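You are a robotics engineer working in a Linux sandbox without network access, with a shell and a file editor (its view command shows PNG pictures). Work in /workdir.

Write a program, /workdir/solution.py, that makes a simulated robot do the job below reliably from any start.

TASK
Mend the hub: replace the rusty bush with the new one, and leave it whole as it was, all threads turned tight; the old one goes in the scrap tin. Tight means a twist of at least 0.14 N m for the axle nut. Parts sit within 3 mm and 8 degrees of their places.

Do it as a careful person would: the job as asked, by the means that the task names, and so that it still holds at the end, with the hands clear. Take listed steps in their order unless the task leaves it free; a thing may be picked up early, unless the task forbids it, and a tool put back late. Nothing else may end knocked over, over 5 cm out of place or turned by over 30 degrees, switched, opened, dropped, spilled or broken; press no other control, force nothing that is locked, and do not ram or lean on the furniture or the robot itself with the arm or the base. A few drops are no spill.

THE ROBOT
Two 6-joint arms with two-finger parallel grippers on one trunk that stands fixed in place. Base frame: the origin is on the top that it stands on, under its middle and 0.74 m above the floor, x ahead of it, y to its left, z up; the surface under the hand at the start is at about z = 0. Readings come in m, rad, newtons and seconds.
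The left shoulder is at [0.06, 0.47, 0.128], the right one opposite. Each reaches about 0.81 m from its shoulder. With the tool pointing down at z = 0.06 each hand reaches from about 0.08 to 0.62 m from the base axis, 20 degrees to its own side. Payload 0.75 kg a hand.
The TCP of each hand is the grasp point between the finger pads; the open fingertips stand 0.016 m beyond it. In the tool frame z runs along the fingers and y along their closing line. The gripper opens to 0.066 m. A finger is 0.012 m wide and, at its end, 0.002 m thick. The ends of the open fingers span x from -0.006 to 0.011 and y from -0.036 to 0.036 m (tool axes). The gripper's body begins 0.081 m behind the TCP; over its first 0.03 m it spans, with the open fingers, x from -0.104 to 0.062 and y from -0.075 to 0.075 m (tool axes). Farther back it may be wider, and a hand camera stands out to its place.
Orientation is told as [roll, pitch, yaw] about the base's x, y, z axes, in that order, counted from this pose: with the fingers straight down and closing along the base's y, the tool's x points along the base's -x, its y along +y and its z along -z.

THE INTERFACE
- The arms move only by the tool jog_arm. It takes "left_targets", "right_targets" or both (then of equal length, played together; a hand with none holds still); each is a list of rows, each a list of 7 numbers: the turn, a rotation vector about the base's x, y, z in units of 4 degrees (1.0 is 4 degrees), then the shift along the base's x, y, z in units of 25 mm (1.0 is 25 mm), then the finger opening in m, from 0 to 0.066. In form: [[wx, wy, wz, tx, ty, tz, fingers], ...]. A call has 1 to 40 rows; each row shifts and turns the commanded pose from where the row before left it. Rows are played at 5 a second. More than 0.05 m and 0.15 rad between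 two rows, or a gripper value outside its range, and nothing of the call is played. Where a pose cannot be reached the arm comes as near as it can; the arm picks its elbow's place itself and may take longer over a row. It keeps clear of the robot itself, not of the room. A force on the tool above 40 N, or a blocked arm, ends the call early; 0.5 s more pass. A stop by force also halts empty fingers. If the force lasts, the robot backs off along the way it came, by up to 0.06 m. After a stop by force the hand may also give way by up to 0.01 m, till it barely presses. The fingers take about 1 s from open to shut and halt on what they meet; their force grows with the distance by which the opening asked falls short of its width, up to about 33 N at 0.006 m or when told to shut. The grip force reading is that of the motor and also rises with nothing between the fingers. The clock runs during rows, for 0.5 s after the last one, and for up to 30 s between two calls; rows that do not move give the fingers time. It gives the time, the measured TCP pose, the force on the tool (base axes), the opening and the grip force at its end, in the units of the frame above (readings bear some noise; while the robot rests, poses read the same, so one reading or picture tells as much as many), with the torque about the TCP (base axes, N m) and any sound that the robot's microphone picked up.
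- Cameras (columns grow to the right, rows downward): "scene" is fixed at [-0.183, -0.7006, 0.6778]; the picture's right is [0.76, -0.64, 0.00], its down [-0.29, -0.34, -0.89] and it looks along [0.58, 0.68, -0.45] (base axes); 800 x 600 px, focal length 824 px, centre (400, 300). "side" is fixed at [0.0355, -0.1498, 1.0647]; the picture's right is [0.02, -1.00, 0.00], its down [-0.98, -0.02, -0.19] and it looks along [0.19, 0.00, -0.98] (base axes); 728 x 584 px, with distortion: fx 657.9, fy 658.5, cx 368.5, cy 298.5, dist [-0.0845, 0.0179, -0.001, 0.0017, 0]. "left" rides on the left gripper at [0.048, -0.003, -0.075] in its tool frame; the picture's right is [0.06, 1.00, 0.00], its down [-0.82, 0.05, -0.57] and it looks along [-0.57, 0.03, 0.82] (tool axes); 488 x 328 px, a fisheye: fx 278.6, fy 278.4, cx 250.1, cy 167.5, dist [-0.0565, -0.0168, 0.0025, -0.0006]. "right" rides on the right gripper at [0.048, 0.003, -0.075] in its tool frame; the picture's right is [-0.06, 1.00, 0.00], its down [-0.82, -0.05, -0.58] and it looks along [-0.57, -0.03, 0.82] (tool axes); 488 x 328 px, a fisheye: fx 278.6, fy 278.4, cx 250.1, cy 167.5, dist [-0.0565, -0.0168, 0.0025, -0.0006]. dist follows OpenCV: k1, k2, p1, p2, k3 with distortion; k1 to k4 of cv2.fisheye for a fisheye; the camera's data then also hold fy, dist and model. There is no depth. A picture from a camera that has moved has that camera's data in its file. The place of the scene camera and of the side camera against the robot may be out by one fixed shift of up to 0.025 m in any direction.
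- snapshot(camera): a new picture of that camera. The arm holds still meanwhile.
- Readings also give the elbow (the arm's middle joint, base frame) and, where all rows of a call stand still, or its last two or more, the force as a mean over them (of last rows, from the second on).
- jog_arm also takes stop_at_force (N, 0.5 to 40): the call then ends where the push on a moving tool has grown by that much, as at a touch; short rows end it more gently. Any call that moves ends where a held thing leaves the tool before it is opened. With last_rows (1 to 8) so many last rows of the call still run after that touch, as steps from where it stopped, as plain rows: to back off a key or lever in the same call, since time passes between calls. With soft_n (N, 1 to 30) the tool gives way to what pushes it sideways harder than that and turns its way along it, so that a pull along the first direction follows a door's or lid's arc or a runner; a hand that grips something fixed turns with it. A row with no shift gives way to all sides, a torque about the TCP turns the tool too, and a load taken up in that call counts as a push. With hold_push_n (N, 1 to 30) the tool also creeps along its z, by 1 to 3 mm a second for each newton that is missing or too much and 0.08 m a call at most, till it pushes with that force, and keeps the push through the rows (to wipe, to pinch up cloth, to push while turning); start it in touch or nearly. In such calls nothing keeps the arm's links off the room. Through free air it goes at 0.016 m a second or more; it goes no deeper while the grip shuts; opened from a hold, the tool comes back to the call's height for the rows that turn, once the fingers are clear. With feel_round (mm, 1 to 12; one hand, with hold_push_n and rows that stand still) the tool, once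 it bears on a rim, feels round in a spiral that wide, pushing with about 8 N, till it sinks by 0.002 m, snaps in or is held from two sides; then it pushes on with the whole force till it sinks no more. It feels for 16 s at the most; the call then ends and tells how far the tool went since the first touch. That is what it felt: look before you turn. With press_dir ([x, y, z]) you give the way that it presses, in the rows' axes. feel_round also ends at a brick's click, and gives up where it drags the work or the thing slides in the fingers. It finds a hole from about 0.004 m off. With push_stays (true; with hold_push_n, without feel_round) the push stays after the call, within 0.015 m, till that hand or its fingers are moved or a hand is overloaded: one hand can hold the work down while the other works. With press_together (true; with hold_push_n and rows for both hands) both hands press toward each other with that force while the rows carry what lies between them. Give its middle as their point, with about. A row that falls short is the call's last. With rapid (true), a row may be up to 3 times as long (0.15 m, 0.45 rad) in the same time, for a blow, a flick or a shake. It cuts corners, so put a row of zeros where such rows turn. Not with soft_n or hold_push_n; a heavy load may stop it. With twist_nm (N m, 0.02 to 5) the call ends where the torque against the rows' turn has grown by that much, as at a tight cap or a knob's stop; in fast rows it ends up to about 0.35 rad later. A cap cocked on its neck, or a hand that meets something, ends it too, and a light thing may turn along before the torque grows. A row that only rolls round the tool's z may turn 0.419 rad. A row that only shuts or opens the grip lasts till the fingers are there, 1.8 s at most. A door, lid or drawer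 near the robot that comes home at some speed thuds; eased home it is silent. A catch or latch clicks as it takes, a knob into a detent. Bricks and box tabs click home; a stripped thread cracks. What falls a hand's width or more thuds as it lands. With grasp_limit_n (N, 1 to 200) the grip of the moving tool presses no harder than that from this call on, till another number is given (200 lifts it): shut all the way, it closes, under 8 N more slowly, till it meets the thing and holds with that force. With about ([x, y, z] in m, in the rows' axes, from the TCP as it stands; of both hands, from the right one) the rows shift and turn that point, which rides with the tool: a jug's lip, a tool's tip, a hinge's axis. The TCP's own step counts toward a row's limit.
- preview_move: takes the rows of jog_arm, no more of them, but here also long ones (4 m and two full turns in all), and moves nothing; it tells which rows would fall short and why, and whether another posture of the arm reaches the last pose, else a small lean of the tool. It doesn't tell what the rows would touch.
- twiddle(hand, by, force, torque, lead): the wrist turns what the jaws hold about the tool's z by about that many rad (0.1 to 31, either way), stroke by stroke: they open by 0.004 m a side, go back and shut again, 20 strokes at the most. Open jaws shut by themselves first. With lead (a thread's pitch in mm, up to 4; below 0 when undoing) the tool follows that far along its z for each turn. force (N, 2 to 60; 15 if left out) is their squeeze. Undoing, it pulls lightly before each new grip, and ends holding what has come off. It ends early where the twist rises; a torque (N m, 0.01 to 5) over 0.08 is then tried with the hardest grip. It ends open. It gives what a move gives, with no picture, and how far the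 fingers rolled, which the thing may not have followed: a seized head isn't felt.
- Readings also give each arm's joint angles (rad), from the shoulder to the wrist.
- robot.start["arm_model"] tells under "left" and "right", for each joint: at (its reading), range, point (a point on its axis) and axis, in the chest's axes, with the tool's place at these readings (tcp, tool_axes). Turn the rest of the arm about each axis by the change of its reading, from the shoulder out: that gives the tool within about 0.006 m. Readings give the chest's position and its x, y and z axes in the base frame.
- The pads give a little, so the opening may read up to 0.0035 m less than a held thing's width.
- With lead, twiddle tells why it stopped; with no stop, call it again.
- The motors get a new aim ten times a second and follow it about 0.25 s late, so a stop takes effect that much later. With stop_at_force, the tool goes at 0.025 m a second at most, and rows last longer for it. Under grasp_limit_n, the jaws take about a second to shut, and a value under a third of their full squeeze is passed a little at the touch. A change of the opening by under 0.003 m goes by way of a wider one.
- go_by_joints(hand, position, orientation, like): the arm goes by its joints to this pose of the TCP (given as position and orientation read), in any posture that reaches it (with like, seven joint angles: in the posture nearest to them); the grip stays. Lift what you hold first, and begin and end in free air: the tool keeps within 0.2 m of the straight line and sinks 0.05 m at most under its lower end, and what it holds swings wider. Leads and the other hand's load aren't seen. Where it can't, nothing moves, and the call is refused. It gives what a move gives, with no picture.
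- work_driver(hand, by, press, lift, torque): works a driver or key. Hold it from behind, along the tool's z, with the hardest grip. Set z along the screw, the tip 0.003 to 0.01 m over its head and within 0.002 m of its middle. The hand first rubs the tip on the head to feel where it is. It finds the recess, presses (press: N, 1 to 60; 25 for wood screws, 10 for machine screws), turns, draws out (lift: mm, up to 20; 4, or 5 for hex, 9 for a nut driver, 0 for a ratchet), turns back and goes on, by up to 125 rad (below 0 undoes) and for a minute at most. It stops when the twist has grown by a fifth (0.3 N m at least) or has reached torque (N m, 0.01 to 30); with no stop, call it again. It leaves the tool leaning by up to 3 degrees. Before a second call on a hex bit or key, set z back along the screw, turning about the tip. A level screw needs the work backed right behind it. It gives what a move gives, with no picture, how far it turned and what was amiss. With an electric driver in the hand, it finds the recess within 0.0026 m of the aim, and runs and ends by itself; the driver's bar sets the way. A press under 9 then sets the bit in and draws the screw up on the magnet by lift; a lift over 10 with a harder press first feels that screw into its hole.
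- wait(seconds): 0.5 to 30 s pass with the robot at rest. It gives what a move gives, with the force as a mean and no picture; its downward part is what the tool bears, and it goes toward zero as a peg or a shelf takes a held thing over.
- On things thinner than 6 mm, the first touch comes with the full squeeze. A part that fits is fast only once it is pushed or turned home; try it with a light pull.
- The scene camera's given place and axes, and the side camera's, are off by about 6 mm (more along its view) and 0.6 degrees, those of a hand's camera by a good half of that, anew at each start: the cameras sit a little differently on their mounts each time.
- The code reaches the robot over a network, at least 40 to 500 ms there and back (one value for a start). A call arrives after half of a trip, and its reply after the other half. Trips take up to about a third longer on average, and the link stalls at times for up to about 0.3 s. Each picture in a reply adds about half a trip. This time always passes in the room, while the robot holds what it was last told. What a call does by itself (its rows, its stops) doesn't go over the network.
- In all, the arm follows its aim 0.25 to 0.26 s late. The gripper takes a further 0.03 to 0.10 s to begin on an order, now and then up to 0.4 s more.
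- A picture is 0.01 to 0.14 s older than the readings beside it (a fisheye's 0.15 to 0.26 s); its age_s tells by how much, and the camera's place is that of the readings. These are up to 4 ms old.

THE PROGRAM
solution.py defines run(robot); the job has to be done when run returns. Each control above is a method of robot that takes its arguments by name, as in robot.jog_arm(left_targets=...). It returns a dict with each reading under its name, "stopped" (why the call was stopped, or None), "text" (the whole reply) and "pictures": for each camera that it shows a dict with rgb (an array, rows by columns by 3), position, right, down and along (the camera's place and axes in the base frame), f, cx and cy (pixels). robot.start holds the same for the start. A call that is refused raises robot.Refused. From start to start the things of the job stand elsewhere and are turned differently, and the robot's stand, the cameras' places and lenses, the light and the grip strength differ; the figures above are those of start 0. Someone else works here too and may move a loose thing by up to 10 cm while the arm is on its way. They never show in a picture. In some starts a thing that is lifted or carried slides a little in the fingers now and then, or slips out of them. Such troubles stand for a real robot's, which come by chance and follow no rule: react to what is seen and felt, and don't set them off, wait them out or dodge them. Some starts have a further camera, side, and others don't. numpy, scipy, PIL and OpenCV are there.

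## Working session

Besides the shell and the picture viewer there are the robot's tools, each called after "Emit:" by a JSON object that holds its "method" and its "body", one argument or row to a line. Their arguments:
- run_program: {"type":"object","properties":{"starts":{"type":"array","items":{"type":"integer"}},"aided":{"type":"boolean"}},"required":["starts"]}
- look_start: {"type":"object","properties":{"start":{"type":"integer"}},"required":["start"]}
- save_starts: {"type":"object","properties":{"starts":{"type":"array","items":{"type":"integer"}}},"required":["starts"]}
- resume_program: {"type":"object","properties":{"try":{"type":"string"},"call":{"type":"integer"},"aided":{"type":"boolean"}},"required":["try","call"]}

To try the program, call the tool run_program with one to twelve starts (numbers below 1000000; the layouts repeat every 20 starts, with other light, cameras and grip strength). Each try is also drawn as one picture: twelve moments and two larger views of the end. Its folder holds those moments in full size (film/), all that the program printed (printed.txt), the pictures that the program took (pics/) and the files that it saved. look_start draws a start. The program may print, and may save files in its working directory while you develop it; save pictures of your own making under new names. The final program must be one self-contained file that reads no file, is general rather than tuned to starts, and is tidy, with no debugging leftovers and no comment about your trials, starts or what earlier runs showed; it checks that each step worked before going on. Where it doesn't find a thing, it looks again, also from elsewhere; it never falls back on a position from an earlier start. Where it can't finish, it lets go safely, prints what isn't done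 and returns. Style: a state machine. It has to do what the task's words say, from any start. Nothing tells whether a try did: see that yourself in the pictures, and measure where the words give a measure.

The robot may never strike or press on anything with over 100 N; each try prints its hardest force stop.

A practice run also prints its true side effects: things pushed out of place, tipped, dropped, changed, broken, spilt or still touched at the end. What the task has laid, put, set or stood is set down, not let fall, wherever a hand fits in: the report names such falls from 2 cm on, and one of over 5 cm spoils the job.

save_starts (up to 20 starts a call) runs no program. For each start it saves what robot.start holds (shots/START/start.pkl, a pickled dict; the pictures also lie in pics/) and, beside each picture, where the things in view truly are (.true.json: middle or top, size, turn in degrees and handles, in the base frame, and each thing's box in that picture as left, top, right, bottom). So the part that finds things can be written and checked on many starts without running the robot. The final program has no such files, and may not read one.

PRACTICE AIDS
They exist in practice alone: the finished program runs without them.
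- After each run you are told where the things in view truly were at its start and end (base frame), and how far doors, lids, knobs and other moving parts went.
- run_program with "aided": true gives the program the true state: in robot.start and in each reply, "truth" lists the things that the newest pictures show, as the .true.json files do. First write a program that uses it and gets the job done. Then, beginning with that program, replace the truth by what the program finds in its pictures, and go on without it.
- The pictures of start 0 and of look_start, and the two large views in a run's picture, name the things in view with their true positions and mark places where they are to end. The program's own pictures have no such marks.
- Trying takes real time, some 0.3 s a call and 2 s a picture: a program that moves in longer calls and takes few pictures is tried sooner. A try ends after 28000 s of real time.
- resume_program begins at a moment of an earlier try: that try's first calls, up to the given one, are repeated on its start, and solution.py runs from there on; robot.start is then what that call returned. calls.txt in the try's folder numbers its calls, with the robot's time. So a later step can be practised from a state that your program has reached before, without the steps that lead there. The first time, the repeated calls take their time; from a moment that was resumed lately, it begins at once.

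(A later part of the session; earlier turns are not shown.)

Emit:
{"method": "run_program", "body": {
  "starts": [7,8,10,14]
}}

```text
start 7: the program crashed; ended at 173 s after 52 calls; force stops 0; side effects: none; picture: runs/029_start7/film.png
truly, at the start (base frame, m): rear wheel hub middle [0.356, 0.051, 0.083], turned -110.0 degrees; bush middle [0.171, 0.182, 0.013], turned 91.0 degrees; gold sprocket middle [0.356, 0.051, 0.105], turned -110.0 degrees; axle spacer middle [0.356, 0.051, 0.132], turned -110.0 degrees; axle nut middle [0.356, 0.051, 0.144], turned -110.0 degrees; tin top [0.358, 0.241, 0.016], turned -109.0 degrees; scrap tin middle [0.358, 0.241, 0.027], turned -109.0 degrees; grey job board middle [0.34, 0.1, 0.01], turned -90.0 degrees; brake pad carton middle [0.285, -0.43, 0.011], turned -90.0 degrees; fork seal carton middle [0.368, -0.43, 0.01], turned -90.0 degrees; spark plug carton middle [0.215, -0.43, 0.012], turned -90.0 degrees; green flat box left back ear middle [0.264, -0.54, 0.002], turned to 0.0 degrees (shut 90.0, open 0.0); green flat box left lid wing middle [0.368, -0.55, 0.002], turned to 0.0 degrees (shut 90.0, open 0.0); green flat box left side middle [0.158, -0.539, 0.002], turned to 0.0 degrees (shut 90.0, open 0.0); green flat box back wall middle [0.264, -0.66, 0.002], turned to -0.0 degrees (shut 90.0, open 0.0); green flat box lid middle [0.365, -0.66, 0.002], turned to 0.0 degrees (shut 90.0, open 0.0)
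truly, at the end (base frame, m): rear wheel hub middle [0.356, 0.051, 0.083], turned -110.0 degrees; bush middle [0.39, 0.066, 0.09], turned -110.0 degrees; bush middle [0.171, 0.182, 0.013], turned 91.0 degrees; bush middle [0.323, 0.035, 0.09], turned -110.0 degrees; gold sprocket middle [0.356, 0.051, 0.105], turned -110.0 degrees; axle spacer middle [0.356, 0.051, 0.132], turned -110.0 degrees; axle nut middle [0.356, 0.051, 0.144], turned -110.0 degrees; rusty bush middle [0.341, 0.084, 0.09], turned -110.0 degrees; tin top [0.358, 0.241, 0.016], turned -109.0 degrees; brake pad carton middle [0.285, -0.43, 0.011], turned -90.0 degrees; spark plug carton middle [0.215, -0.43, 0.012], turned -90.0 degrees; fork seal carton middle [0.368, -0.43, 0.01], turned -90.0 degrees; green flat box left back ear middle [0.264, -0.54, 0.002], turned to 0.0 degrees (shut 90.0, open 0.0); green flat box left side middle [0.158, -0.539, 0.002], turned to 0.0 degrees (shut 90.0, open 0.0); green flat box left lid wing middle [0.368, -0.55, 0.002], turned to 0.0 degrees (shut 90.0, open 0.0); orange t-shirt middle [0.461, 0.498, 0.042], its own corners (two of the hem, then the upper outer ends) [[0.552, 0.505, 0.003], [0.448, 0.479, 0.002], [0.539, 0.627, 0.012], [0.527, 0.438, 0.001]], the middle of its top edge [0.348, 0.529, 0.004], 12% lying open
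truly, parts that move: green flat box left back ear turns from 90 (shut) to 0 (open) degrees: 0 at the start, 0 to 0 on the way, 0 at the end; green flat box left lid wing turns from 90 (shut) to 0 (open) degrees: 0 at the start, 0 to 0 on the way, 0 at the end; green flat box left side turns from 90 (shut) to 0 (open) degrees: 0 at the start, 0 to 0 on the way, 0 at the end; green flat box back wall turns from 90 (shut) to 0 (open) degrees: -0 at the start, -0 to -0 on the way, -0 at the end; green flat box lid turns from 90 (shut) to 0 (open) degrees: 0 at the start, 0 to 0 on the way, 0 at the end; green flat box lid flap turns from 90 (shut) to 0 (open) degrees: 0 at the start, 0 to 0 on the way, 0 at the end
(Robot())
  File "solution.py", line 1798, in run
    job.work()
    ~~~~~~~~^^
  File "solution.py", line 1696, in work
    state, self.setbacks = getattr(self, state)(), 0
                           ~~~~~~~~~~~~~~~~~~~~^^
  File "solution.py", line 1488, in find_loose_things
    self.find(self.bush)
    ~~~~~~~~~^^^^^^^^^^^
  File "solution.py", line 1261, in find
    or any(self.pick_out(part, view, BOARD / 2, point, 0.17) for point, view in self.sweep(centre, 0.25))):
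       ~~~^^^^^^^^^^^^^^^^^^^^^^^^^^^^^^^^^^^^^^^^^^^^^^^^^^^^^^^^^^^^^^^^^^^^^^^^^^^^^^^^^^^^^^^^^^^^^^^
  File "solution.py", line 1261, in <genexpr>
    or any(self.pick_out(part, view, BOARD / 2, point, 0.17) for point, view in self.sweep(centre, 0.25))):
           ~~~~~~~~~~~~~^^^^^^^^^^^^^^^^^^^^^^^^^^^^^^^^^^^^
  File "solution.py", line 1245, in pick_out
    return any(self.confirm(part, fit) for fit in distinct(likely, 3, 0.025))
  File "solution.py", line 1245, in <genexpr>
    return any(self.confirm(part, fit) for fit in distinct(likely, 3, 0.025))
               ~~~~~~~~~~~~^^^^^^^^^^^
  File "solution.py", line 1225, in confirm
    return self.recognise(part, self.look(arm), end, 0.015)
           ~~~~~~~~~~~~~~^^^^^^^^^^^^^^^^^^^^^^^^^^^^^^^^^^
  File "solution.py", line 1208, in recognise
    fit = part.locate(view, guess, radius)
  File "solution.py", line 575, in locate
    rough = [best(slide(view, self.shape, Fit(guess.p + unit(sight) * farther, guess.R @ about_z(spin)), reach)
             ~~~~^^^^^^^^^^^^^^^^^^^^^^^^^^^^^^^^^^^^^^^^^^^^^^^^^^^^^^^^^^^^^^^^^^^^^^^^^^^^^^^^^^^^^^^^^^^^^^
                  for spin in spins) for farther in (-depth, 0, depth)]
                  ^^^^^^^^^^^^^^^^^^
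  File "solution.py", line 466, in best
    return max(fits, key=lambda fit: fit.share)
  File "solution.py", line 575, in <genexpr>
    rough = [best(slide(view, self.shape, Fit(guess.p + unit(sight) * farther, guess.R @ about_z(spin)), reach)
                  ~~~~~^^^^^^^^^^^^^^^^^^^^^^^^^^^^^^^^^^^^^^^^^^^^^^^^^^^^^^^^^^^^^^^^^^^^^^^^^^^^^^^^^^^^^^^^
  File "solution.py", line 459, in slide
    score = (scores.mean(0) + scores.min(0)) / 2
                              ~~~~~~~~~~^^^
    return umr_minimum(a, axis, None, out, keepdims, initial, where)
ValueError: zero-size array to reduction operation minimum which has no identity

start 8: the program ran to its end; ended at 425 s after 198 calls; force stops 0; side effects: none; picture: runs/029_start8/film.png
truly, at the start (base frame, m): rear wheel hub middle [0.355, -0.09, 0.083], turned -122.0 degrees; bush middle [0.174, 0.105, 0.012], turned -157.0 degrees; gold sprocket middle [0.355, -0.09, 0.105], turned -122.0 degrees; axle spacer middle [0.355, -0.09, 0.132], turned -122.0 degrees; axle nut middle [0.355, -0.09, 0.144], turned -122.0 degrees; tin top [0.381, 0.196, 0.016], turned -91.0 degrees; grey job board middle [0.347, 0.012, 0.01], turned -91.0 degrees; scrap tin middle [0.381, 0.196, 0.027], turned -91.0 degrees; rear hub leaflet middle [0.61, 0.053, 0.133], turned -91.0 degrees
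truly, at the end (base frame, m): rear wheel hub middle [0.355, -0.089, 0.083], turned -122.0 degrees; bush middle [0.174, 0.105, 0.012], turned -157.0 degrees; bush middle [0.319, -0.098, 0.09], turned -122.0 degrees; gold sprocket middle [0.355, -0.089, 0.105], turned -122.0 degrees; axle spacer middle [0.414, -0.241, 0.019], turned -138.0 degrees; axle nut middle [0.293, -0.33, 0.006], turned 90.0 degrees; rusty bush middle [0.346, -0.053, 0.09], turned -122.0 degrees; tin top [0.381, 0.196, 0.016], turned -91.0 degrees; brake pad carton middle [0.285, -0.48, 0.011], turned -90.0 degrees; spark plug carton middle [0.215, -0.48, 0.012], turned -90.0 degrees; fork seal carton middle [0.368, -0.48, 0.01], turned -90.0 degrees; orange t-shirt middle [0.458, 0.448, 0.044], its own corners (two of the hem, then the upper outer ends) [[0.552, 0.456, 0.003], [0.448, 0.429, 0.002], [0.539, 0.576, 0.012], [0.527, 0.388, 0.001]], the middle of its top edge [0.348, 0.479, 0.005], 12% lying open; green flat box left back ear middle [0.264, -0.589, 0.002], turned to 0.0 degrees (shut 90.0, open 0.0); scrap tin middle [0.381, 0.196, 0.027], turned -91.0 degrees; green flat box left lid wing middle [0.368, -0.599, 0.002], turned to 0.0 degrees (shut 90.0, open 0.0); green flat box left side middle [0.159, -0.589, 0.002], turned to 0.0 degrees (shut 90.0, open 0.0)
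truly, parts that move: green flat box left back ear turns from 90 (shut) to 0 (open) degrees: 0 at the start, 0 to 0 on the way, 0 at the end; green flat box left lid wing turns from 90 (shut) to 0 (open) degrees: 0 at the start, 0 to 0 on the way, 0 at the end; green flat box left side turns from 90 (shut) to 0 (open) degrees: 0 at the start, 0 to 0 on the way, 0 at the end; green flat box left front ear turns from 90 (shut) to 0 (open) degrees: -0 at the start, -0 to -0 on the way, -0 at the end; green flat box back wall turns from 90 (shut) to 0 (open) degrees: -0 at the start, -0 to -0 on the way, -0 at the end
[149] take_off_sprocket: there is no room to park the sprocket
[157] take_off_sprocket: there is no room to park the sprocket
[165] take_off_sprocket: there is no room to park the sprocket
[173] take_off_sprocket: there is no room to park the sprocket
[181] take_off_sprocket: there is no room to park the sprocket
[189] take_off_sprocket: there is no room to park the sprocket
[197] take_off_sprocket: there is no room to park the sprocket
The hub is not mended: the step "take off sprocket" and those after it are not done.

start 10: the program ran to its end; ended at 1147 s after 492 calls; force stops 0; side effects: none; picture: runs/029_start10/film.png
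truly, at the start (base frame, m): rear wheel hub middle [0.371, 0.008, 0.083], turned -86.0 degrees; bush middle [0.161, 0.229, 0.012], turned 23.0 degrees; gold sprocket middle [0.371, 0.008, 0.105], turned -86.0 degrees; axle spacer middle [0.371, 0.008, 0.132], turned -86.0 degrees; axle nut middle [0.371, 0.008, 0.144], turned -86.0 degrees; tin top [0.189, 0.069, 0.013], turned -90.0 degrees; scrap tin middle [0.187, 0.069, 0.023], turned -90.0 degrees; grey job board middle [0.34, 0.081, 0.01], turned -90.0 degrees; rear hub leaflet middle [0.6, 0.095, 0.133], turned -90.0 degrees; brake pad carton middle [0.285, -0.43, 0.011], turned -90.0 degrees; spark plug carton middle [0.215, -0.43, 0.012], turned -90.0 degrees
truly, at the end (base frame, m): rear wheel hub middle [0.372, 0.008, 0.083], turned -86.0 degrees; bush middle [0.344, 0.032, 0.09], turned 37.0 degrees; gold sprocket middle [0.372, 0.008, 0.105], turned -86.0 degrees; axle spacer middle [0.371, 0.008, 0.132], turned 64.0 degrees; axle nut middle [0.372, 0.008, 0.144], turned -54.0 degrees; rusty bush middle [0.16, 0.06, 0.022], turned -97.0 degrees; tin top [0.163, 0.065, 0.01], turned -90.0 degrees; brake pad carton middle [0.285, -0.43, 0.011], turned -90.0 degrees; spark plug carton middle [0.215, -0.43, 0.012], turned -90.0 degrees; fork seal carton middle [0.368, -0.43, 0.01], turned -90.0 degrees; green flat box left back ear middle [0.264, -0.539, 0.002], turned to 0.0 degrees (shut 90.0, open 0.0); orange t-shirt middle [0.458, 0.498, 0.044], its own corners (two of the hem, then the upper outer ends) [[0.552, 0.506, 0.003], [0.448, 0.479, 0.002], [0.539, 0.626, 0.012], [0.527, 0.438, 0.001]], the middle of its top edge [0.348, 0.529, 0.005], 12% lying open; green flat box left side middle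 [0.159, -0.539, 0.002], turned to 0.0 degrees (shut 90.0, open 0.0); green flat box left lid wing middle [0.368, -0.549, 0.002], turned to 0.0 degrees (shut 90.0, open 0.0); green flat box back wall middle [0.264, -0.66, 0.002], turned to -0.0 degrees (shut 90.0, open 0.0); green flat box lid middle [0.365, -0.66, 0.002], turned to 0.0 degrees (shut 90.0, open 0.0)
truly, parts that move: green flat box left back ear turns from 90 (shut) to 0 (open) degrees: 0 at the start, 0 to 0 on the way, 0 at the end; green flat box left lid wing turns from 90 (shut) to 0 (open) degrees: 0 at the start, 0 to 0 on the way, 0 at the end; green flat box left side turns from 90 (shut) to 0 (open) degrees: 0 at the start, 0 to 0 on the way, 0 at the end; green flat box back wall turns from 90 (shut) to 0 (open) degrees: -0 at the start, -0 to -0 on the way, -0 at the end; green flat box lid turns from 90 (shut) to 0 (open) degrees: 0 at the start, 0 to 0 on the way, 0 at the end
[164] take_off_sprocket: the sprocket does not come

start 14: the program ran to its end; ended at 911 s after 453 calls; force stops 0; side effects: none; picture: runs/029_start14/film.png
truly, at the start (base frame, m): rear wheel hub middle [0.316, -0.073, 0.083], turned -99.0 degrees; bush middle [0.254, 0.079, 0.024], turned -39.0 degrees; gold sprocket middle [0.316, -0.073, 0.105], turned -99.0 degrees; axle spacer middle [0.316, -0.073, 0.132], turned -99.0 degrees; axle nut middle [0.316, -0.073, 0.144], turned -99.0 degrees; tin top [0.37, 0.212, 0.016], turned -91.0 degrees; grey job board middle [0.337, 0.028, 0.01], turned -91.0 degrees; scrap tin middle [0.37, 0.212, 0.027], turned -91.0 degrees; rear hub leaflet middle [0.594, 0.014, 0.133], turned -90.0 degrees
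truly, at the end (base frame, m): rear wheel hub middle [0.317, -0.072, 0.083], turned -99.0 degrees; bush middle [0.339, -0.102, 0.09], turned -99.0 degrees; bush middle [0.346, -0.051, 0.09], turned -99.0 degrees; bush middle [0.295, -0.043, 0.09], turned 111.0 degrees; bush middle [0.287, -0.095, 0.09], turned -99.0 degrees; gold sprocket middle [0.201, -0.049, 0.029], turned -100.0 degrees; axle spacer middle [0.154, -0.254, 0.007], turned -85.0 degrees; axle nut middle [0.245, -0.313, 0.006], turned 103.0 degrees; rusty bush middle [0.376, 0.215, 0.028], turned -67.0 degrees; tin top [0.37, 0.212, 0.016], turned -91.0 degrees; brake pad carton middle [0.285, -0.48, 0.011], turned -90.0 degrees; spark plug carton middle [0.215, -0.48, 0.012], turned -90.0 degrees; fork seal carton middle [0.369, -0.48, 0.01], turned -90.0 degrees; orange t-shirt middle [0.458, 0.448, 0.044], its own corners (two of the hem, then the upper outer ends) [[0.552, 0.456, 0.003], [0.448, 0.429, 0.002], [0.539, 0.576, 0.012], [0.527, 0.388, 0.001]], the middle of its top edge [0.348, 0.479, 0.005], 12% lying open; green flat box left back ear middle [0.264, -0.589, 0.002], turned to 0.0 degrees (shut 90.0, open 0.0); scrap tin middle [0.37, 0.212, 0.027], turned -91.0 degrees
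truly, parts that move: green flat box left back ear turns from 90 (shut) to 0 (open) degrees: 0 at the start, 0 to 0 on the way, 0 at the end; green flat box left lid wing turns from 90 (shut) to 0 (open) degrees: 0 at the start, 0 to 0 on the way, 0 at the end; green flat box left side turns from 90 (shut) to 0 (open) degrees: 0 at the start, 0 to 0 on the way, 0 at the end; green flat box left front ear turns from 90 (shut) to 0 (open) degrees: -0 at the start, -0 to -0 on the way, -0 at the end; green flat box back wall turns from 90 (shut) to 0 (open) degrees: -0 at the start, -0 to -0 on the way, -0 at the end; green flat box lid turns from 90 (shut) to 0 (open) degrees: 0 at the start, 0 to 0 on the way, 0 at the end; green flat box lid flap turns from 90 (shut) to 0 (open) degrees: 0 at the start, 0 to 0 on the way, 0 at the end
[87] take_off_nut: the axle nut slipped out
[127] take_off_nut: the axle nut found no footing
[354] fit_sprocket: the sprocket slipped out
[372] fit_sprocket: the sprocket does not sit well in the fingers
[380] fit_sprocket: the sprocket slipped out
[398] fit_sprocket: the sprocket is no longer where it was
[418] fit_sprocket: the sprocket is no longer where it was
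[438] fit_sprocket: the sprocket is no longer where it was
[450] fit_sprocket: the sprocket is no longer where it was
The hub is not mended: the step "fit sprocket" and those after it are not done.
```

```bash
cd /workdir; ls; wc -l src/*.py; cat build.sh; ls runs | tail -8
```

```text
build.sh
cam.py
e.py
e_survey.py
ed.py
geo.py
lib0.py
mont.py
old
pics
plot.py
runs
shots
solution.py
src
start0
t.py
t2.py
t3.py
t4.py
t5.py
t6.py
tl.py
v
x_cal.py
x_t.py
  127 src/a_base.py
  144 src/b_cam.py
  230 src/c_models.py
  254 src/c_parts.py
  224 src/d_arm.py
   85 src/dev.py
  140 src/e_bench.py
  330 src/f_hands.py
  264 src/g_job.py
 1798 total
cd /workdir
cat src/[a-g]_*.py src/dev.py > solution.py
[ -n "$1" ] && echo "RESUME = $1" >> solution.py
[ -n "$2" ] && cat $2 >> solution.py
python3 -c "import solution"
025_start13
026_start13
027_start13
028_start13
029_start10
029_start14
029_start7
029_start8
```

```bash
cd /workdir; cat src/a_base.py src/b_cam.py
```

```text
from functools import cached_property

import cv2
import numpy as np
from scipy.optimize import least_squares
from scipy.spatial.transform import Rotation

MM = 1e-3
DEG = np.pi / 180
UP = np.array([0.0, 0.0, 1.0])
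FINGERS_DOWN = np.diag([-1.0, 1.0, -1.0])
OPEN = 0.066
TIP = 0.016
HOVER = 0.007
ROLL = 2.75
LINE = 2
SURE = 0.6
PITCH = 0.00125


def unit(v):
    return v / (np.linalg.norm(v, axis=-1, keepdims=True) + 1e-12)


def turn(vector):
    return cv2.Rodrigues(np.asarray(vector, float))[0]


def turn_vector(R):
    return Rotation.from_matrix(R).as_rotvec()


def about_z(angle):
    return turn(UP * angle)


def wrap(angle, period=2 * np.pi):
    return (angle + period / 2) % period - period / 2


def heading(v):
    return float(np.arctan2(v[1], v[0]))


def toward(angle):
    return np.array([np.cos(angle), np.sin(angle), 0.0])


def at_height(p, z):
    return np.array([p[0], p[1], z])


def apart(a, b):
    return float(np.hypot(a[0] - b[0], a[1] - b[1]))


def tool_axes(yaw, lean=0.0):
    """Tool axes with the camera looking toward yaw and the fingers leaning that way."""
    return about_z(yaw) @ turn([0, -lean, 0]) @ FINGERS_DOWN


class Setback(Exception):
    """A step did not work out."""


class Kinematics:
    """The six moving joints of one arm, from the model that the robot gives."""

    def __init__(self, start, name):
        model = start['arm_model'][name]
        chest, axes = np.array(start['chest position']), np.array(start['chest axes']).T
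        self.used = [i for i, (lo, hi) in enumerate(model['range']) if hi > lo]
        self.at = np.array(model['at'])[self.used]
        self.points = np.array(model['point'])[self.used] @ axes.T + chest
        self.axes = unit(np.array(model['axis'])[self.used] @ axes.T)
        self.tcp = axes @ model['tcp'] + chest
        self.tool = axes @ Rotation.from_matrix(np.array(model['tool_axes']).T).as_matrix()
        self.shoulder, elbow, wrist = self.points[[1, 2, 4]]
        upper, fore = elbow - self.shoulder, wrist - elbow
        self.hand = np.linalg.norm(self.tcp - wrist)
        self.span = np.linalg.norm(upper) + np.linalg.norm(fore)
        self.straight = self.at[2] - np.arctan2(np.cross(upper, fore) @ self.axes[2], upper @ fore)
        self.facing = heading(wrist - self.shoulder)
        self.roll_sign = np.sign(self.axes[5] @ self.tool[:, 2])
        self.low, self.high = (np.array(model['range'])[self.used] + [0.17, -0.17]).T
        self.low[2], self.low[4] = self.straight + 0.2, 0.3

    def forward(self, q):
        """TCP, tool axes and Jacobian (shift over turn)."""
        R, t = np.eye(3), np.zeros(3)
        points, axes = [], []
        for point, axis, angle in zip(self.points, self.axes, q - self.at):
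            points.append(R @ point + t)
            axes.append(R @ axis)
            R = R @ turn(axis * angle)
            t = points[-1] - R @ point
        p = R @ self.tcp + t
        return p, R @ self.tool, np.vstack([np.cross(axes, p - np.array(points)).T, np.array(axes).T])

    def error(self, q, p, R):
        now, axes, J = self.forward(q)
        return np.r_[p - now, turn_vector(R @ axes.T)], J

    def inverse(self, p, R, q=None):
        """The joints for a pose, near q or else with the elbow up; None if there are none."""
        if self.stretch(p, R) >= 1:
            return None
        fresh = q is None
        if fresh:
            swing = wrap(self.bearing(p - R[:, 2] * self.hand) - self.facing) * self.axes[0, 2]
            q = np.array([self.at[0] + swing, 0, 1.4, 0, 1.5, 0])
            q[5] = self.roll_sign * heading(self.forward(q)[1].T @ R[:, 0])
        for _ in range(60):
            error, J = self.error(q, p, R)
            if np.abs(error).max() < 1e-6:
                return np.r_[q[:5], wrap(q[5])] if fresh else q
            step = np.linalg.solve(J.T @ J + 1e-7 * np.eye(6), J.T @ error)
            q = q + step * min(1.0, 0.25 / np.abs(step).max())
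            q[2] = max(q[2], self.straight + 0.01)
        return None

    def stretch(self, p, R):
        """Distance from shoulder to wrist as a share of the straight arm."""
        return np.linalg.norm(p - R[:, 2] * self.hand - self.shoulder) / self.span

    def bearing(self, p):
        return heading(p - self.shoulder)


class View:
    """One picture of a fisheye hand camera. Pixel centres lie on whole numbers."""

    def __init__(self, picture):
        self.rgb = np.asarray(picture['rgb'])
        self.image = self.rgb.astype(np.float32)
        self.focal = np.array([picture['f'], picture.get('fy', picture['f'])])
        self.middle = np.array([picture['cx'], picture['cy']]) - 0.5
        self.dist = np.asarray(picture['dist'], float)
        self.p = np.array(picture['position'], float)
        axes = np.array([picture['right'], picture['down'], picture['along']], float).T
        self.R = Rotation.from_matrix(axes).as_matrix()
        self.clear = self.lens_mask()

    def lens_mask(self):
        rows, columns = np.indices(self.rgb.shape[:2])
        mask = np.hypot(columns - self.middle[0], rows - self.middle[1]) < 0.88 * self.focal[0]
        mask[:3] = mask[-3:] = mask[:, :3] = mask[:, -3:] = False
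        return mask

    @cached_property
    def grain(self):
        """The edges' directions as complex numbers with the angle doubled; faint edges give small ones."""
        image = cv2.GaussianBlur(self.image, (0, 0), 0.8)
        slope = (cv2.Sobel(image, -1, 1, 0) + 1j * cv2.Sobel(image, -1, 0, 1)) / 8
        return ((slope ** 2).mean(2) / ((np.abs(slope) ** 2).mean(2) + 9) * self.clear).astype(np.complex64)

    def bend(self, angle):
        a, k = angle * angle, self.dist
        return 1 + a * (k[0] + a * (k[1] + a * (k[2] + a * k[3])))

    def pixel(self, X):
        """Pixels of points given in the camera's axes."""
        r = np.hypot(X[..., 0], X[..., 1]) + 1e-12
        angle = np.minimum(np.arctan2(r, X[..., 2]), 1.4)
        return X[..., :2] * (angle * self.bend(angle) / r)[..., None] * self.focal + self.middle

    def project(self, P):
        return self.pixel((P - self.p) @ self.R)

    def ray(self, uv):
        xy = (np.asarray(uv, float) - self.middle) / self.focal
        r = np.hypot(xy[..., 0], xy[..., 1]) + 1e-12
        angle = r
        for _ in range(12):
            angle = r / self.bend(angle)
        return np.concatenate([xy * (np.sin(angle) / r)[..., None], np.cos(angle)[..., None]], -1) @ self.R.T

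    def on_level(self, uv, z):
        ray = self.ray(uv)
        return self.p + ray * ((z - self.p[2]) / ray[..., 2])[..., None]

    def sees(self, uv):
        rows, columns = self.clear.shape
        at = np.clip(np.round(uv), 0, [columns - 1, rows - 1]).astype(int)
        return self.clear[at[..., 1], at[..., 0]]

    def cover(self, P):
        """Leave out the pixels behind a thing with these points."""
        hull = cv2.convexHull(np.round(self.project(P)).astype(np.int32))
        mask = cv2.fillConvexPoly(np.zeros(self.clear.shape, np.uint8), hull, 1)
        self.clear &= cv2.dilate(mask, np.ones((7, 7), np.uint8)) == 0
        self.__dict__.pop('grain', None)

    def colours(self, uv, image=None):
        flat = np.asarray(uv, np.float32).reshape(-1, 2)
        count = len(flat)
        flat = np.resize(flat, (-(-count // 512), 512, 2))
        out = cv2.remap(self.image if image is None else image, flat[..., 0], flat[..., 1],
                        cv2.INTER_CUBIC, borderMode=cv2.BORDER_REPLICATE)
        return out.reshape((-1,) + out.shape[2:])[:count].reshape(np.shape(uv)[:-1] + out.shape[2:])

    def normals(self, P, N, T):
        """Pixels of edge points and the edge's normals there, on the side of N."""
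        uv = self.project(P)
        t = unit(self.project(P + T * 1e-4) - uv)
        n = np.stack([t[:, 1], -t[:, 0]], 1)
        return uv, n * np.where(((self.project(P + N * 1e-4) - uv) * n).sum(1) < 0, -1, 1)[:, None]

    def edges(self, uv, n, reach, sign=0):
        """Offset, strength and polarity of the best edge along each normal; the sign LINE asks for a bright line."""
        s = np.arange(-reach - 2.5, reach + 2.51, 0.5)
        t = np.stack([-n[:, 1], n[:, 0]], 1)
        across = uv[:, None] + n[:, None] * s[None, :, None]
        profile = sum(self.colours(across + t[:, None] * k) for k in (-0.7, 0, 0.7)) / 3
        slope, s, sign = profile[:, 4:-2] - profile[:, 2:-4], s[3:-3], np.reshape(sign, (-1, 1))
        before, middle, after = profile[:, :-6].mean(2), profile[:, 3:-3].mean(2), profile[:, 6:].mean(2)
        line = np.where(middle > np.maximum(before, after), middle - (before + after) / 2, 0)
        g = np.where(sign == LINE, line, np.where(slope.mean(2) * sign >= 0, np.sqrt((slope ** 2).mean(2)), 0))
        peak = (g[:, 1:-1] >= g[:, :-2]) & (g[:, 1:-1] > g[:, 2:])
        best = np.argmax(np.where(peak, g[:, 1:-1] * np.exp(-0.5 * (s[1:-1] / reach) ** 2), 0), 1) + 1
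        row = np.arange(len(uv))
        a, b, c = g[row, best - 1], g[row, best], g[row, best + 1]
        offset = s[best] + 0.5 * np.clip(0.5 * (a - c) / np.minimum(a - 2 * b + c, -1e-6), -1, 1)
        return offset, np.where(peak.any(1), b, 0), np.sign(slope[row, best].mean(1)) * (sign[:, 0] != LINE)


def finger_edges(gap):
    """Points, outward normals and tangents of the fingers' outlines, in tool axes."""
    P, N, T = [], [], []
    for side in (-1, 1):
        near, far, root, outer, back = (np.array([x, side * (gap / 2 / MM + y), z]) * MM for x, y, z in (
            (9.0, 0.05, 16.07), (-1.5, 0.05, 16.07), (-14.85, 2.98, -30), (9.0, -0.4, 16.07), (15.55, 12.17, -15)))
        for a, b, normal, share in ((near, far, [0, -side, 0], np.linspace(0.25, 0.75, 8)),
                                    (far, root, [0, -side, 0], np.linspace(0.06, 0.95, 24)),
                                    (outer, back, [0, side, 0], np.linspace(0.08, 0.95, 20))):
            P.append(a + (b - a) * share[:, None])
            N.append(np.tile(normal, (len(share), 1)))
            T.append(np.tile(unit(b - a), (len(share), 1)))
    return np.concatenate(P), np.concatenate(N), np.concatenate(T)


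def finger_mask(view, tool, gap):
    """The pixels that the fingers cover."""
    mask = np.zeros(view.clear.shape, np.uint8)
    for side in (-1, 1):
        corners = np.array([(-27, 5.6, -72), (-1.5, 0, 16), (9, 0, 16), (17, 15, -22), (27, 17, -27),
                            (29, 40, -30), (29, 60, -60), (10, 40, -72)]) * MM
        corners[:, 1] = side * (corners[:, 1] + gap / 2)
        rim = np.concatenate([np.linspace(a, b, 8) for a, b in zip(corners, np.roll(corners, -1, 0))])
        cv2.fillPoly(mask, [np.round(view.project(tool.place(rim))).astype(np.int32)], 1)
    return cv2.dilate(mask, np.ones((5, 5), np.uint8)) > 0


def fit_mount(view, mount, gap):
    """The camera's true place and axes in the tool frame, from the fingers' outlines."""
    P, N, T = finger_edges(gap)
    x = np.zeros(6)

    def place(x):
        view.p, view.R = mount.p + x[:3] * MM, mount.R @ turn(x[3:] * MM)
        return view.project(P)

    for reach in (20, 12, 6, 3, 2):
        place(x)
        uv, n = view.normals(P, N, T)
        offset, strength, _ = view.edges(uv, n, reach, 1)
        seen, ok = uv + n * offset[:, None], strength > 6
        x = least_squares(lambda x: np.r_[((place(x) - seen) * n).sum(1)[ok] / 0.5, x / [3, 3, 5, 4, 4, 4]],
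                          x, loss='cauchy', f_scale=max(1.0, reach / 3)).x
    share = np.mean(ok & (np.abs(((place(x) - seen) * n).sum(1)) < 0.6))
    return Fit(view.p, view.R, share)
```

```bash
cd /workdir; cat src/c_models.py
```

```text
BOARD = 0.012
HUB_TOP = 0.092
BUSH_TOP = 0.102
PLATE = 0.110
BOSS_TOP = 0.125
NUT_SEAT = 0.139
NUT_FREE = 0.1465
AXLE_TOP = 0.154
PIN_CIRCLE = 0.03625
TIN_TOP = 0.04


def circle(radius, z, count, centre=(0, 0), first=0.0, side=1):
    """Points, normals and tangents of a level circle; side -1 makes it a hole."""
    a = first + np.arange(count) * 2 * np.pi / count
    N = np.stack([np.cos(a), np.sin(a), 0 * a], 1)
    return N * radius + [centre[0], centre[1], z], N * side, np.cross(UP, N)


def polygon(corners, shares):
    step = np.roll(corners, -1, 0) - corners
    T = np.tile(unit(step), (len(shares), 1))
    return np.concatenate([corners + step * share for share in shares]), np.cross(T, UP), T


def hexagon(radius, z, centre=(0, 0), shares=(0.2, 0.4, 0.6, 0.8)):
    return polygon(circle(radius, z, 6, centre)[0], shares)


class Shape:
    """The edges of a thing in its own frame, each as (points, kind, name, polarity).

    The kind tells when an edge shows: 'flat' with the top face, 'top' where the wall below it faces away, 'foot' where
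    the wall above it faces the camera, 'rim' in either case. Polarity 1 means brighter along the normal.
    Blocks are upright cylinders (x, y, radius, low, high) that hide edges.
    """

    def __init__(self, edges, blocks=()):
        self.P, self.N, self.T = (np.concatenate([edge[0][k] for edge in edges]) for k in range(3))
        self.kind, self.name, self.sign = (np.concatenate([[edge[k]] * len(edge[0][0]) for edge in edges])
                                           for k in (1, 2, 3))
        self.kinds = [self.kind == kind for kind in ('flat', 'top', 'foot', 'rim')]
        self.blocks = blocks

    def visible(self, eye):
        sight = unit(eye - self.P)
        above, facing = sight[:, 2] > 0.25, (sight * self.N).sum(1) > 0.05
        ok = np.select(self.kinds, [above, above & ~facing, facing, above | facing], False)
        for x, y, radius, low, high in self.blocks:
            for z in np.linspace(low, high, 8):
                Q = self.P + sight * ((z - self.P[:, 2]) / sight[:, 2])[:, None]
                ok &= (z < self.P[:, 2] + 0.002) | (np.hypot(Q[:, 0] - x, Q[:, 1] - y) > radius)
        return ok


def seat_of(k):
    return PIN_CIRCLE * toward((k + 0.5) * np.pi / 2)


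def sprocket_shape(stack=AXLE_TOP - PLATE):
    """The sprocket about the middle of its plate's top, under an axle that stands so far over it."""
    corners = [radius * toward(2.46 * DEG + k * 2 * np.pi / 34 + width / 2 / radius) for k in range(34)
               for radius, width in ((0.06414, -0.0055), (0.069, -0.0039), (0.069, 0.0039), (0.06414, 0.0055))]
    edges = [(polygon(np.array(corners), (0.5,)), 'top', 'teeth', 0),
             (circle(0.0205, 0.015, 36), 'top', 'boss', 0), (circle(0.0205, 0, 36), 'foot', 'boss', 0)]
    for k in range(4):
        edges.append((circle(0.007, 0, 12, 0.04914 * toward(k * np.pi / 2), side=-1), 'top', 'holes', 0))
        edges.append((hexagon(0.00658, 0.0017, seat_of(k), (0.35, 0.65)), 'flat', 'bolts', 0))
    return Shape(edges, [(0, 0, 0.0204, 0.001, 0.015), (0, 0, 0.012, 0.015, stack)])


def hub_shape(rusty=None, empty=None):
    """The bare hub about the middle of its bushes' tops."""
    edges = [(circle(0.05455, -0.01, 90), 'rim', 'rim', -1), (circle(0.0628, -0.0292, 90), 'foot', 'flange', -1),
             (circle(0.0158, 0.001, 30), 'foot', 'collar', -1), (circle(0.0043, 0.0515, 14), 'flat', 'axle', 0)]
    blocks = [(0, 0, 0.006, 0.002, 0.049), (0, 0, 0.0156, -0.009, 0.001)]
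    for k in range(4):
        centre = seat_of(k)[:2]
        if k == empty:
            edges.append((circle(0.0134, -0.0103, 36, centre, side=-1), 'foot', 'socket', -1))
            continue
        edges.append((circle(0.013, -0.0103, 28, centre), 'foot', 'feet', 1))
        if k == rusty:
            edges.append((circle(0.013, 0, 28, centre), 'top', 'rust', 1))
        else:
            edges.append((circle(0.0114, 0, 28, centre), 'flat', 'rings', 1))
            edges.append((circle(0.006, 0, 20, centre), 'flat', 'rings', LINE))
        blocks.append((*centre, 0.0128, -0.009, 0))
    return Shape(edges, blocks)


def barrel_shape(radius, height):
    """A part on its side: its ends, and the streaks that light draws along its wall."""
    streaks = [circle(radius, -depth, 24) for depth in np.linspace(0.2, 0.8, 4) * height]
    return Shape([((P, N, np.tile(UP, (len(P), 1))), 'foot', 'wall', 0) for P, N, _ in streaks]
                 + [(circle(radius, -height, 36), 'foot', 'foot', 0), (circle(radius, 0, 36), 'rim', 'rim', 0)])


class Fit:
    """A thing's pose, with the share of its visible edge points that a picture bears out, and their count."""

    def __init__(self, p, R, share=0.0, count=0):
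        self.p, self.R, self.share, self.count = np.array(p, float), R, share, count

    @property
    def yaw(self):
        return heading(self.R[:, 0])

    @property
    def tilt(self):
        return float(np.arccos(np.clip(self.R[2, 2], -1, 1)))

    @property
    def lies(self):
        return self.tilt > 45 * DEG

    def place(self, points):
        return points @ self.R.T + self.p

    def __matmul__(self, other):
        return Fit(self.place(other.p), self.R @ other.R)

    def inverse(self):
        return Fit(-self.p @ self.R, self.R.T)

    def shifted(self, step):
        return Fit(self.p + step, self.R)

    def spun(self, angle):
        return Fit(self.p, about_z(angle) @ self.R)


def outline(view, shape, fit, use):
    return view.normals(fit.place(shape.P[use]), shape.N[use] @ fit.R.T, shape.T[use] @ fit.R.T)


def fit_shape(view, shape, guess, stages, shift=0.01, tilt=0.05, spin=0.1, level=None, anchor=None):
    """Pull a shape onto the picture's edges. Stages are (reach in px, edge names or None for all).

    shift, level (height), tilt and spin say how far the pose is expected to lie from anchor (or guess).
    """
    anchor = anchor or guess
    spread = np.array([shift, shift, level or shift, tilt, tilt, spin, 0.15])
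    x = np.r_[guess.p - anchor.p, turn_vector(guess.R @ anchor.R.T), 0] / spread

    def pose(x):
        return Fit(anchor.p + x[:3] * spread[:3], turn(x[3:6] * spread[3:6]) @ anchor.R)

    for reach, names in stages:
        fit = pose(x)
        use = shape.visible((view.p - fit.p) @ fit.R) & view.sees(view.project(fit.place(shape.P)))
        if names:
            use &= np.isin(shape.name, names)
        if use.sum() < 8:
            return fit
        uv, n = outline(view, shape, fit, use)
        offset, strength, polarity = view.edges(uv, n, reach, shape.sign[use])
        seen, ok = uv + n * offset[:, None], strength > 2.5
        weight = ok * np.sqrt(np.minimum(strength / 10, 1))

        def miss(x):
            return ((view.project(pose(x).place(shape.P[use])) - seen) * n).sum(1) + x[6] * spread[6] * polarity

        scale = max(0.4, reach / 4)
        for _ in range(5):
            r = miss(x)
            J = np.stack([(miss(x + step) - r) / 1e-3 for step in np.eye(7) * 1e-3], 1)
            w = weight ** 2 / (1 + (r / scale) ** 2) / (2 * scale) ** 2
            x = x - np.linalg.solve(J.T @ (J * w[:, None]) + np.eye(7), J.T @ (w * r) + x)
    fit = pose(x)
    fit.share, fit.count = float(np.mean(ok & (np.abs(miss(x)) < 0.7))), int(use.sum())
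    return fit


def slide(view, shape, guess, reach, step=1):
    """The guess, shifted at its height by up to reach px to where the edges' directions suit it best, and that score."""
    use = shape.visible((view.p - guess.p) @ guess.R)
    uv, n = outline(view, shape, guess, use)
    shifts = np.arange(-reach, reach + 1, step)
    rows, columns = view.clear.shape
    u = np.clip(np.round(uv[:, 0]).astype(int)[:, None, None] + shifts[None, None], 0, columns - 1)
    v = np.clip(np.round(uv[:, 1]).astype(int)[:, None, None] + shifts[None, :, None], 0, rows - 1)
    agreement = (((n[:, 0] - 1j * n[:, 1]) ** 2)[:, None, None] * view.grain[v, u]).real
    groups = [shape.name[use] == name for name in np.unique(shape.name[use])]
    scores = np.array([agreement[group].mean(0) for group in groups])
    score = (scores.mean(0) + scores.min(0)) / 2
    row, column = np.unravel_index(score.argmax(), score.shape)
    p = view.on_level(view.project(guess.p) + shifts[[column, row]], guess.p[2])
    return Fit(p, guess.R, score.max())


def best(fits):
    return max(fits, key=lambda fit: fit.share)


def contrast(view, image, inner, outer, places):
    """How much brighter the inner points are than the outer ones, for the pattern set at each place."""
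    a, b = view.project(inner + places[:, None]), view.project(outer + places[:, None])
    seen = view.sees(a) & view.sees(b)
    gain = np.clip(view.colours(a, image) - view.colours(b, image), -30, 40) * seen
    return gain.sum(1) / np.maximum(seen.sum(1), 0.6 * len(inner))


def grid(centre, half, step, heights=(0.0,)):
    axis = np.arange(-half, half + step / 2, step)
    return np.stack(np.meshgrid(axis, axis, heights), -1).reshape(-1, 3) + centre


def find_sprocket(view, guess, shape, radius=0.02, yaw_known=True):
    """The best fit of the sprocket within radius of the guess."""
    image = cv2.GaussianBlur(view.image[..., 0], (0, 0), 1.2)
    inner, outer = circle(0.060, 0, 40)[0], circle(0.073, 0, 40)[0]
    places = grid(guess.p, radius, 0.003, (-0.012, 0, 0.012))
    middle = places[np.argmax(contrast(view, image, inner @ guess.R.T, outer @ guess.R.T, places))]
    for k in range(4):
        hole = 0.04914 * toward(k * np.pi / 2)
        inner = np.vstack([inner, circle(0.010, 0, 8, hole)[0]])
        outer = np.vstack([outer, circle(0.004, 0, 8, hole)[0]])
    places = grid(middle, 0.006, 0.002, np.arange(-2, 3) * 0.006)
    tries = []
    for spin in np.arange(-12, 12.1, 3) * DEG if yaw_known else np.arange(-45, 45, 3) * DEG:
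        R = guess.R @ about_z(spin)
        score = contrast(view, image, inner @ R.T, outer @ R.T, places)
        tries.append(Fit(places[score.argmax()], R, score.max()))
    plain = ('holes', 'bolts', 'boss')
    rough = fit_shape(view, shape, best(tries), ((5, plain), (3, plain), (2, plain)), tilt=0.06)
    return best(fit_shape(view, shape, Fit(rough.p, rough.R @ about_z(spin)), ((3, None), (2, None), (1.5, None)))
                for spin in ((0,) if yaw_known else (0, np.pi / 2)))
```

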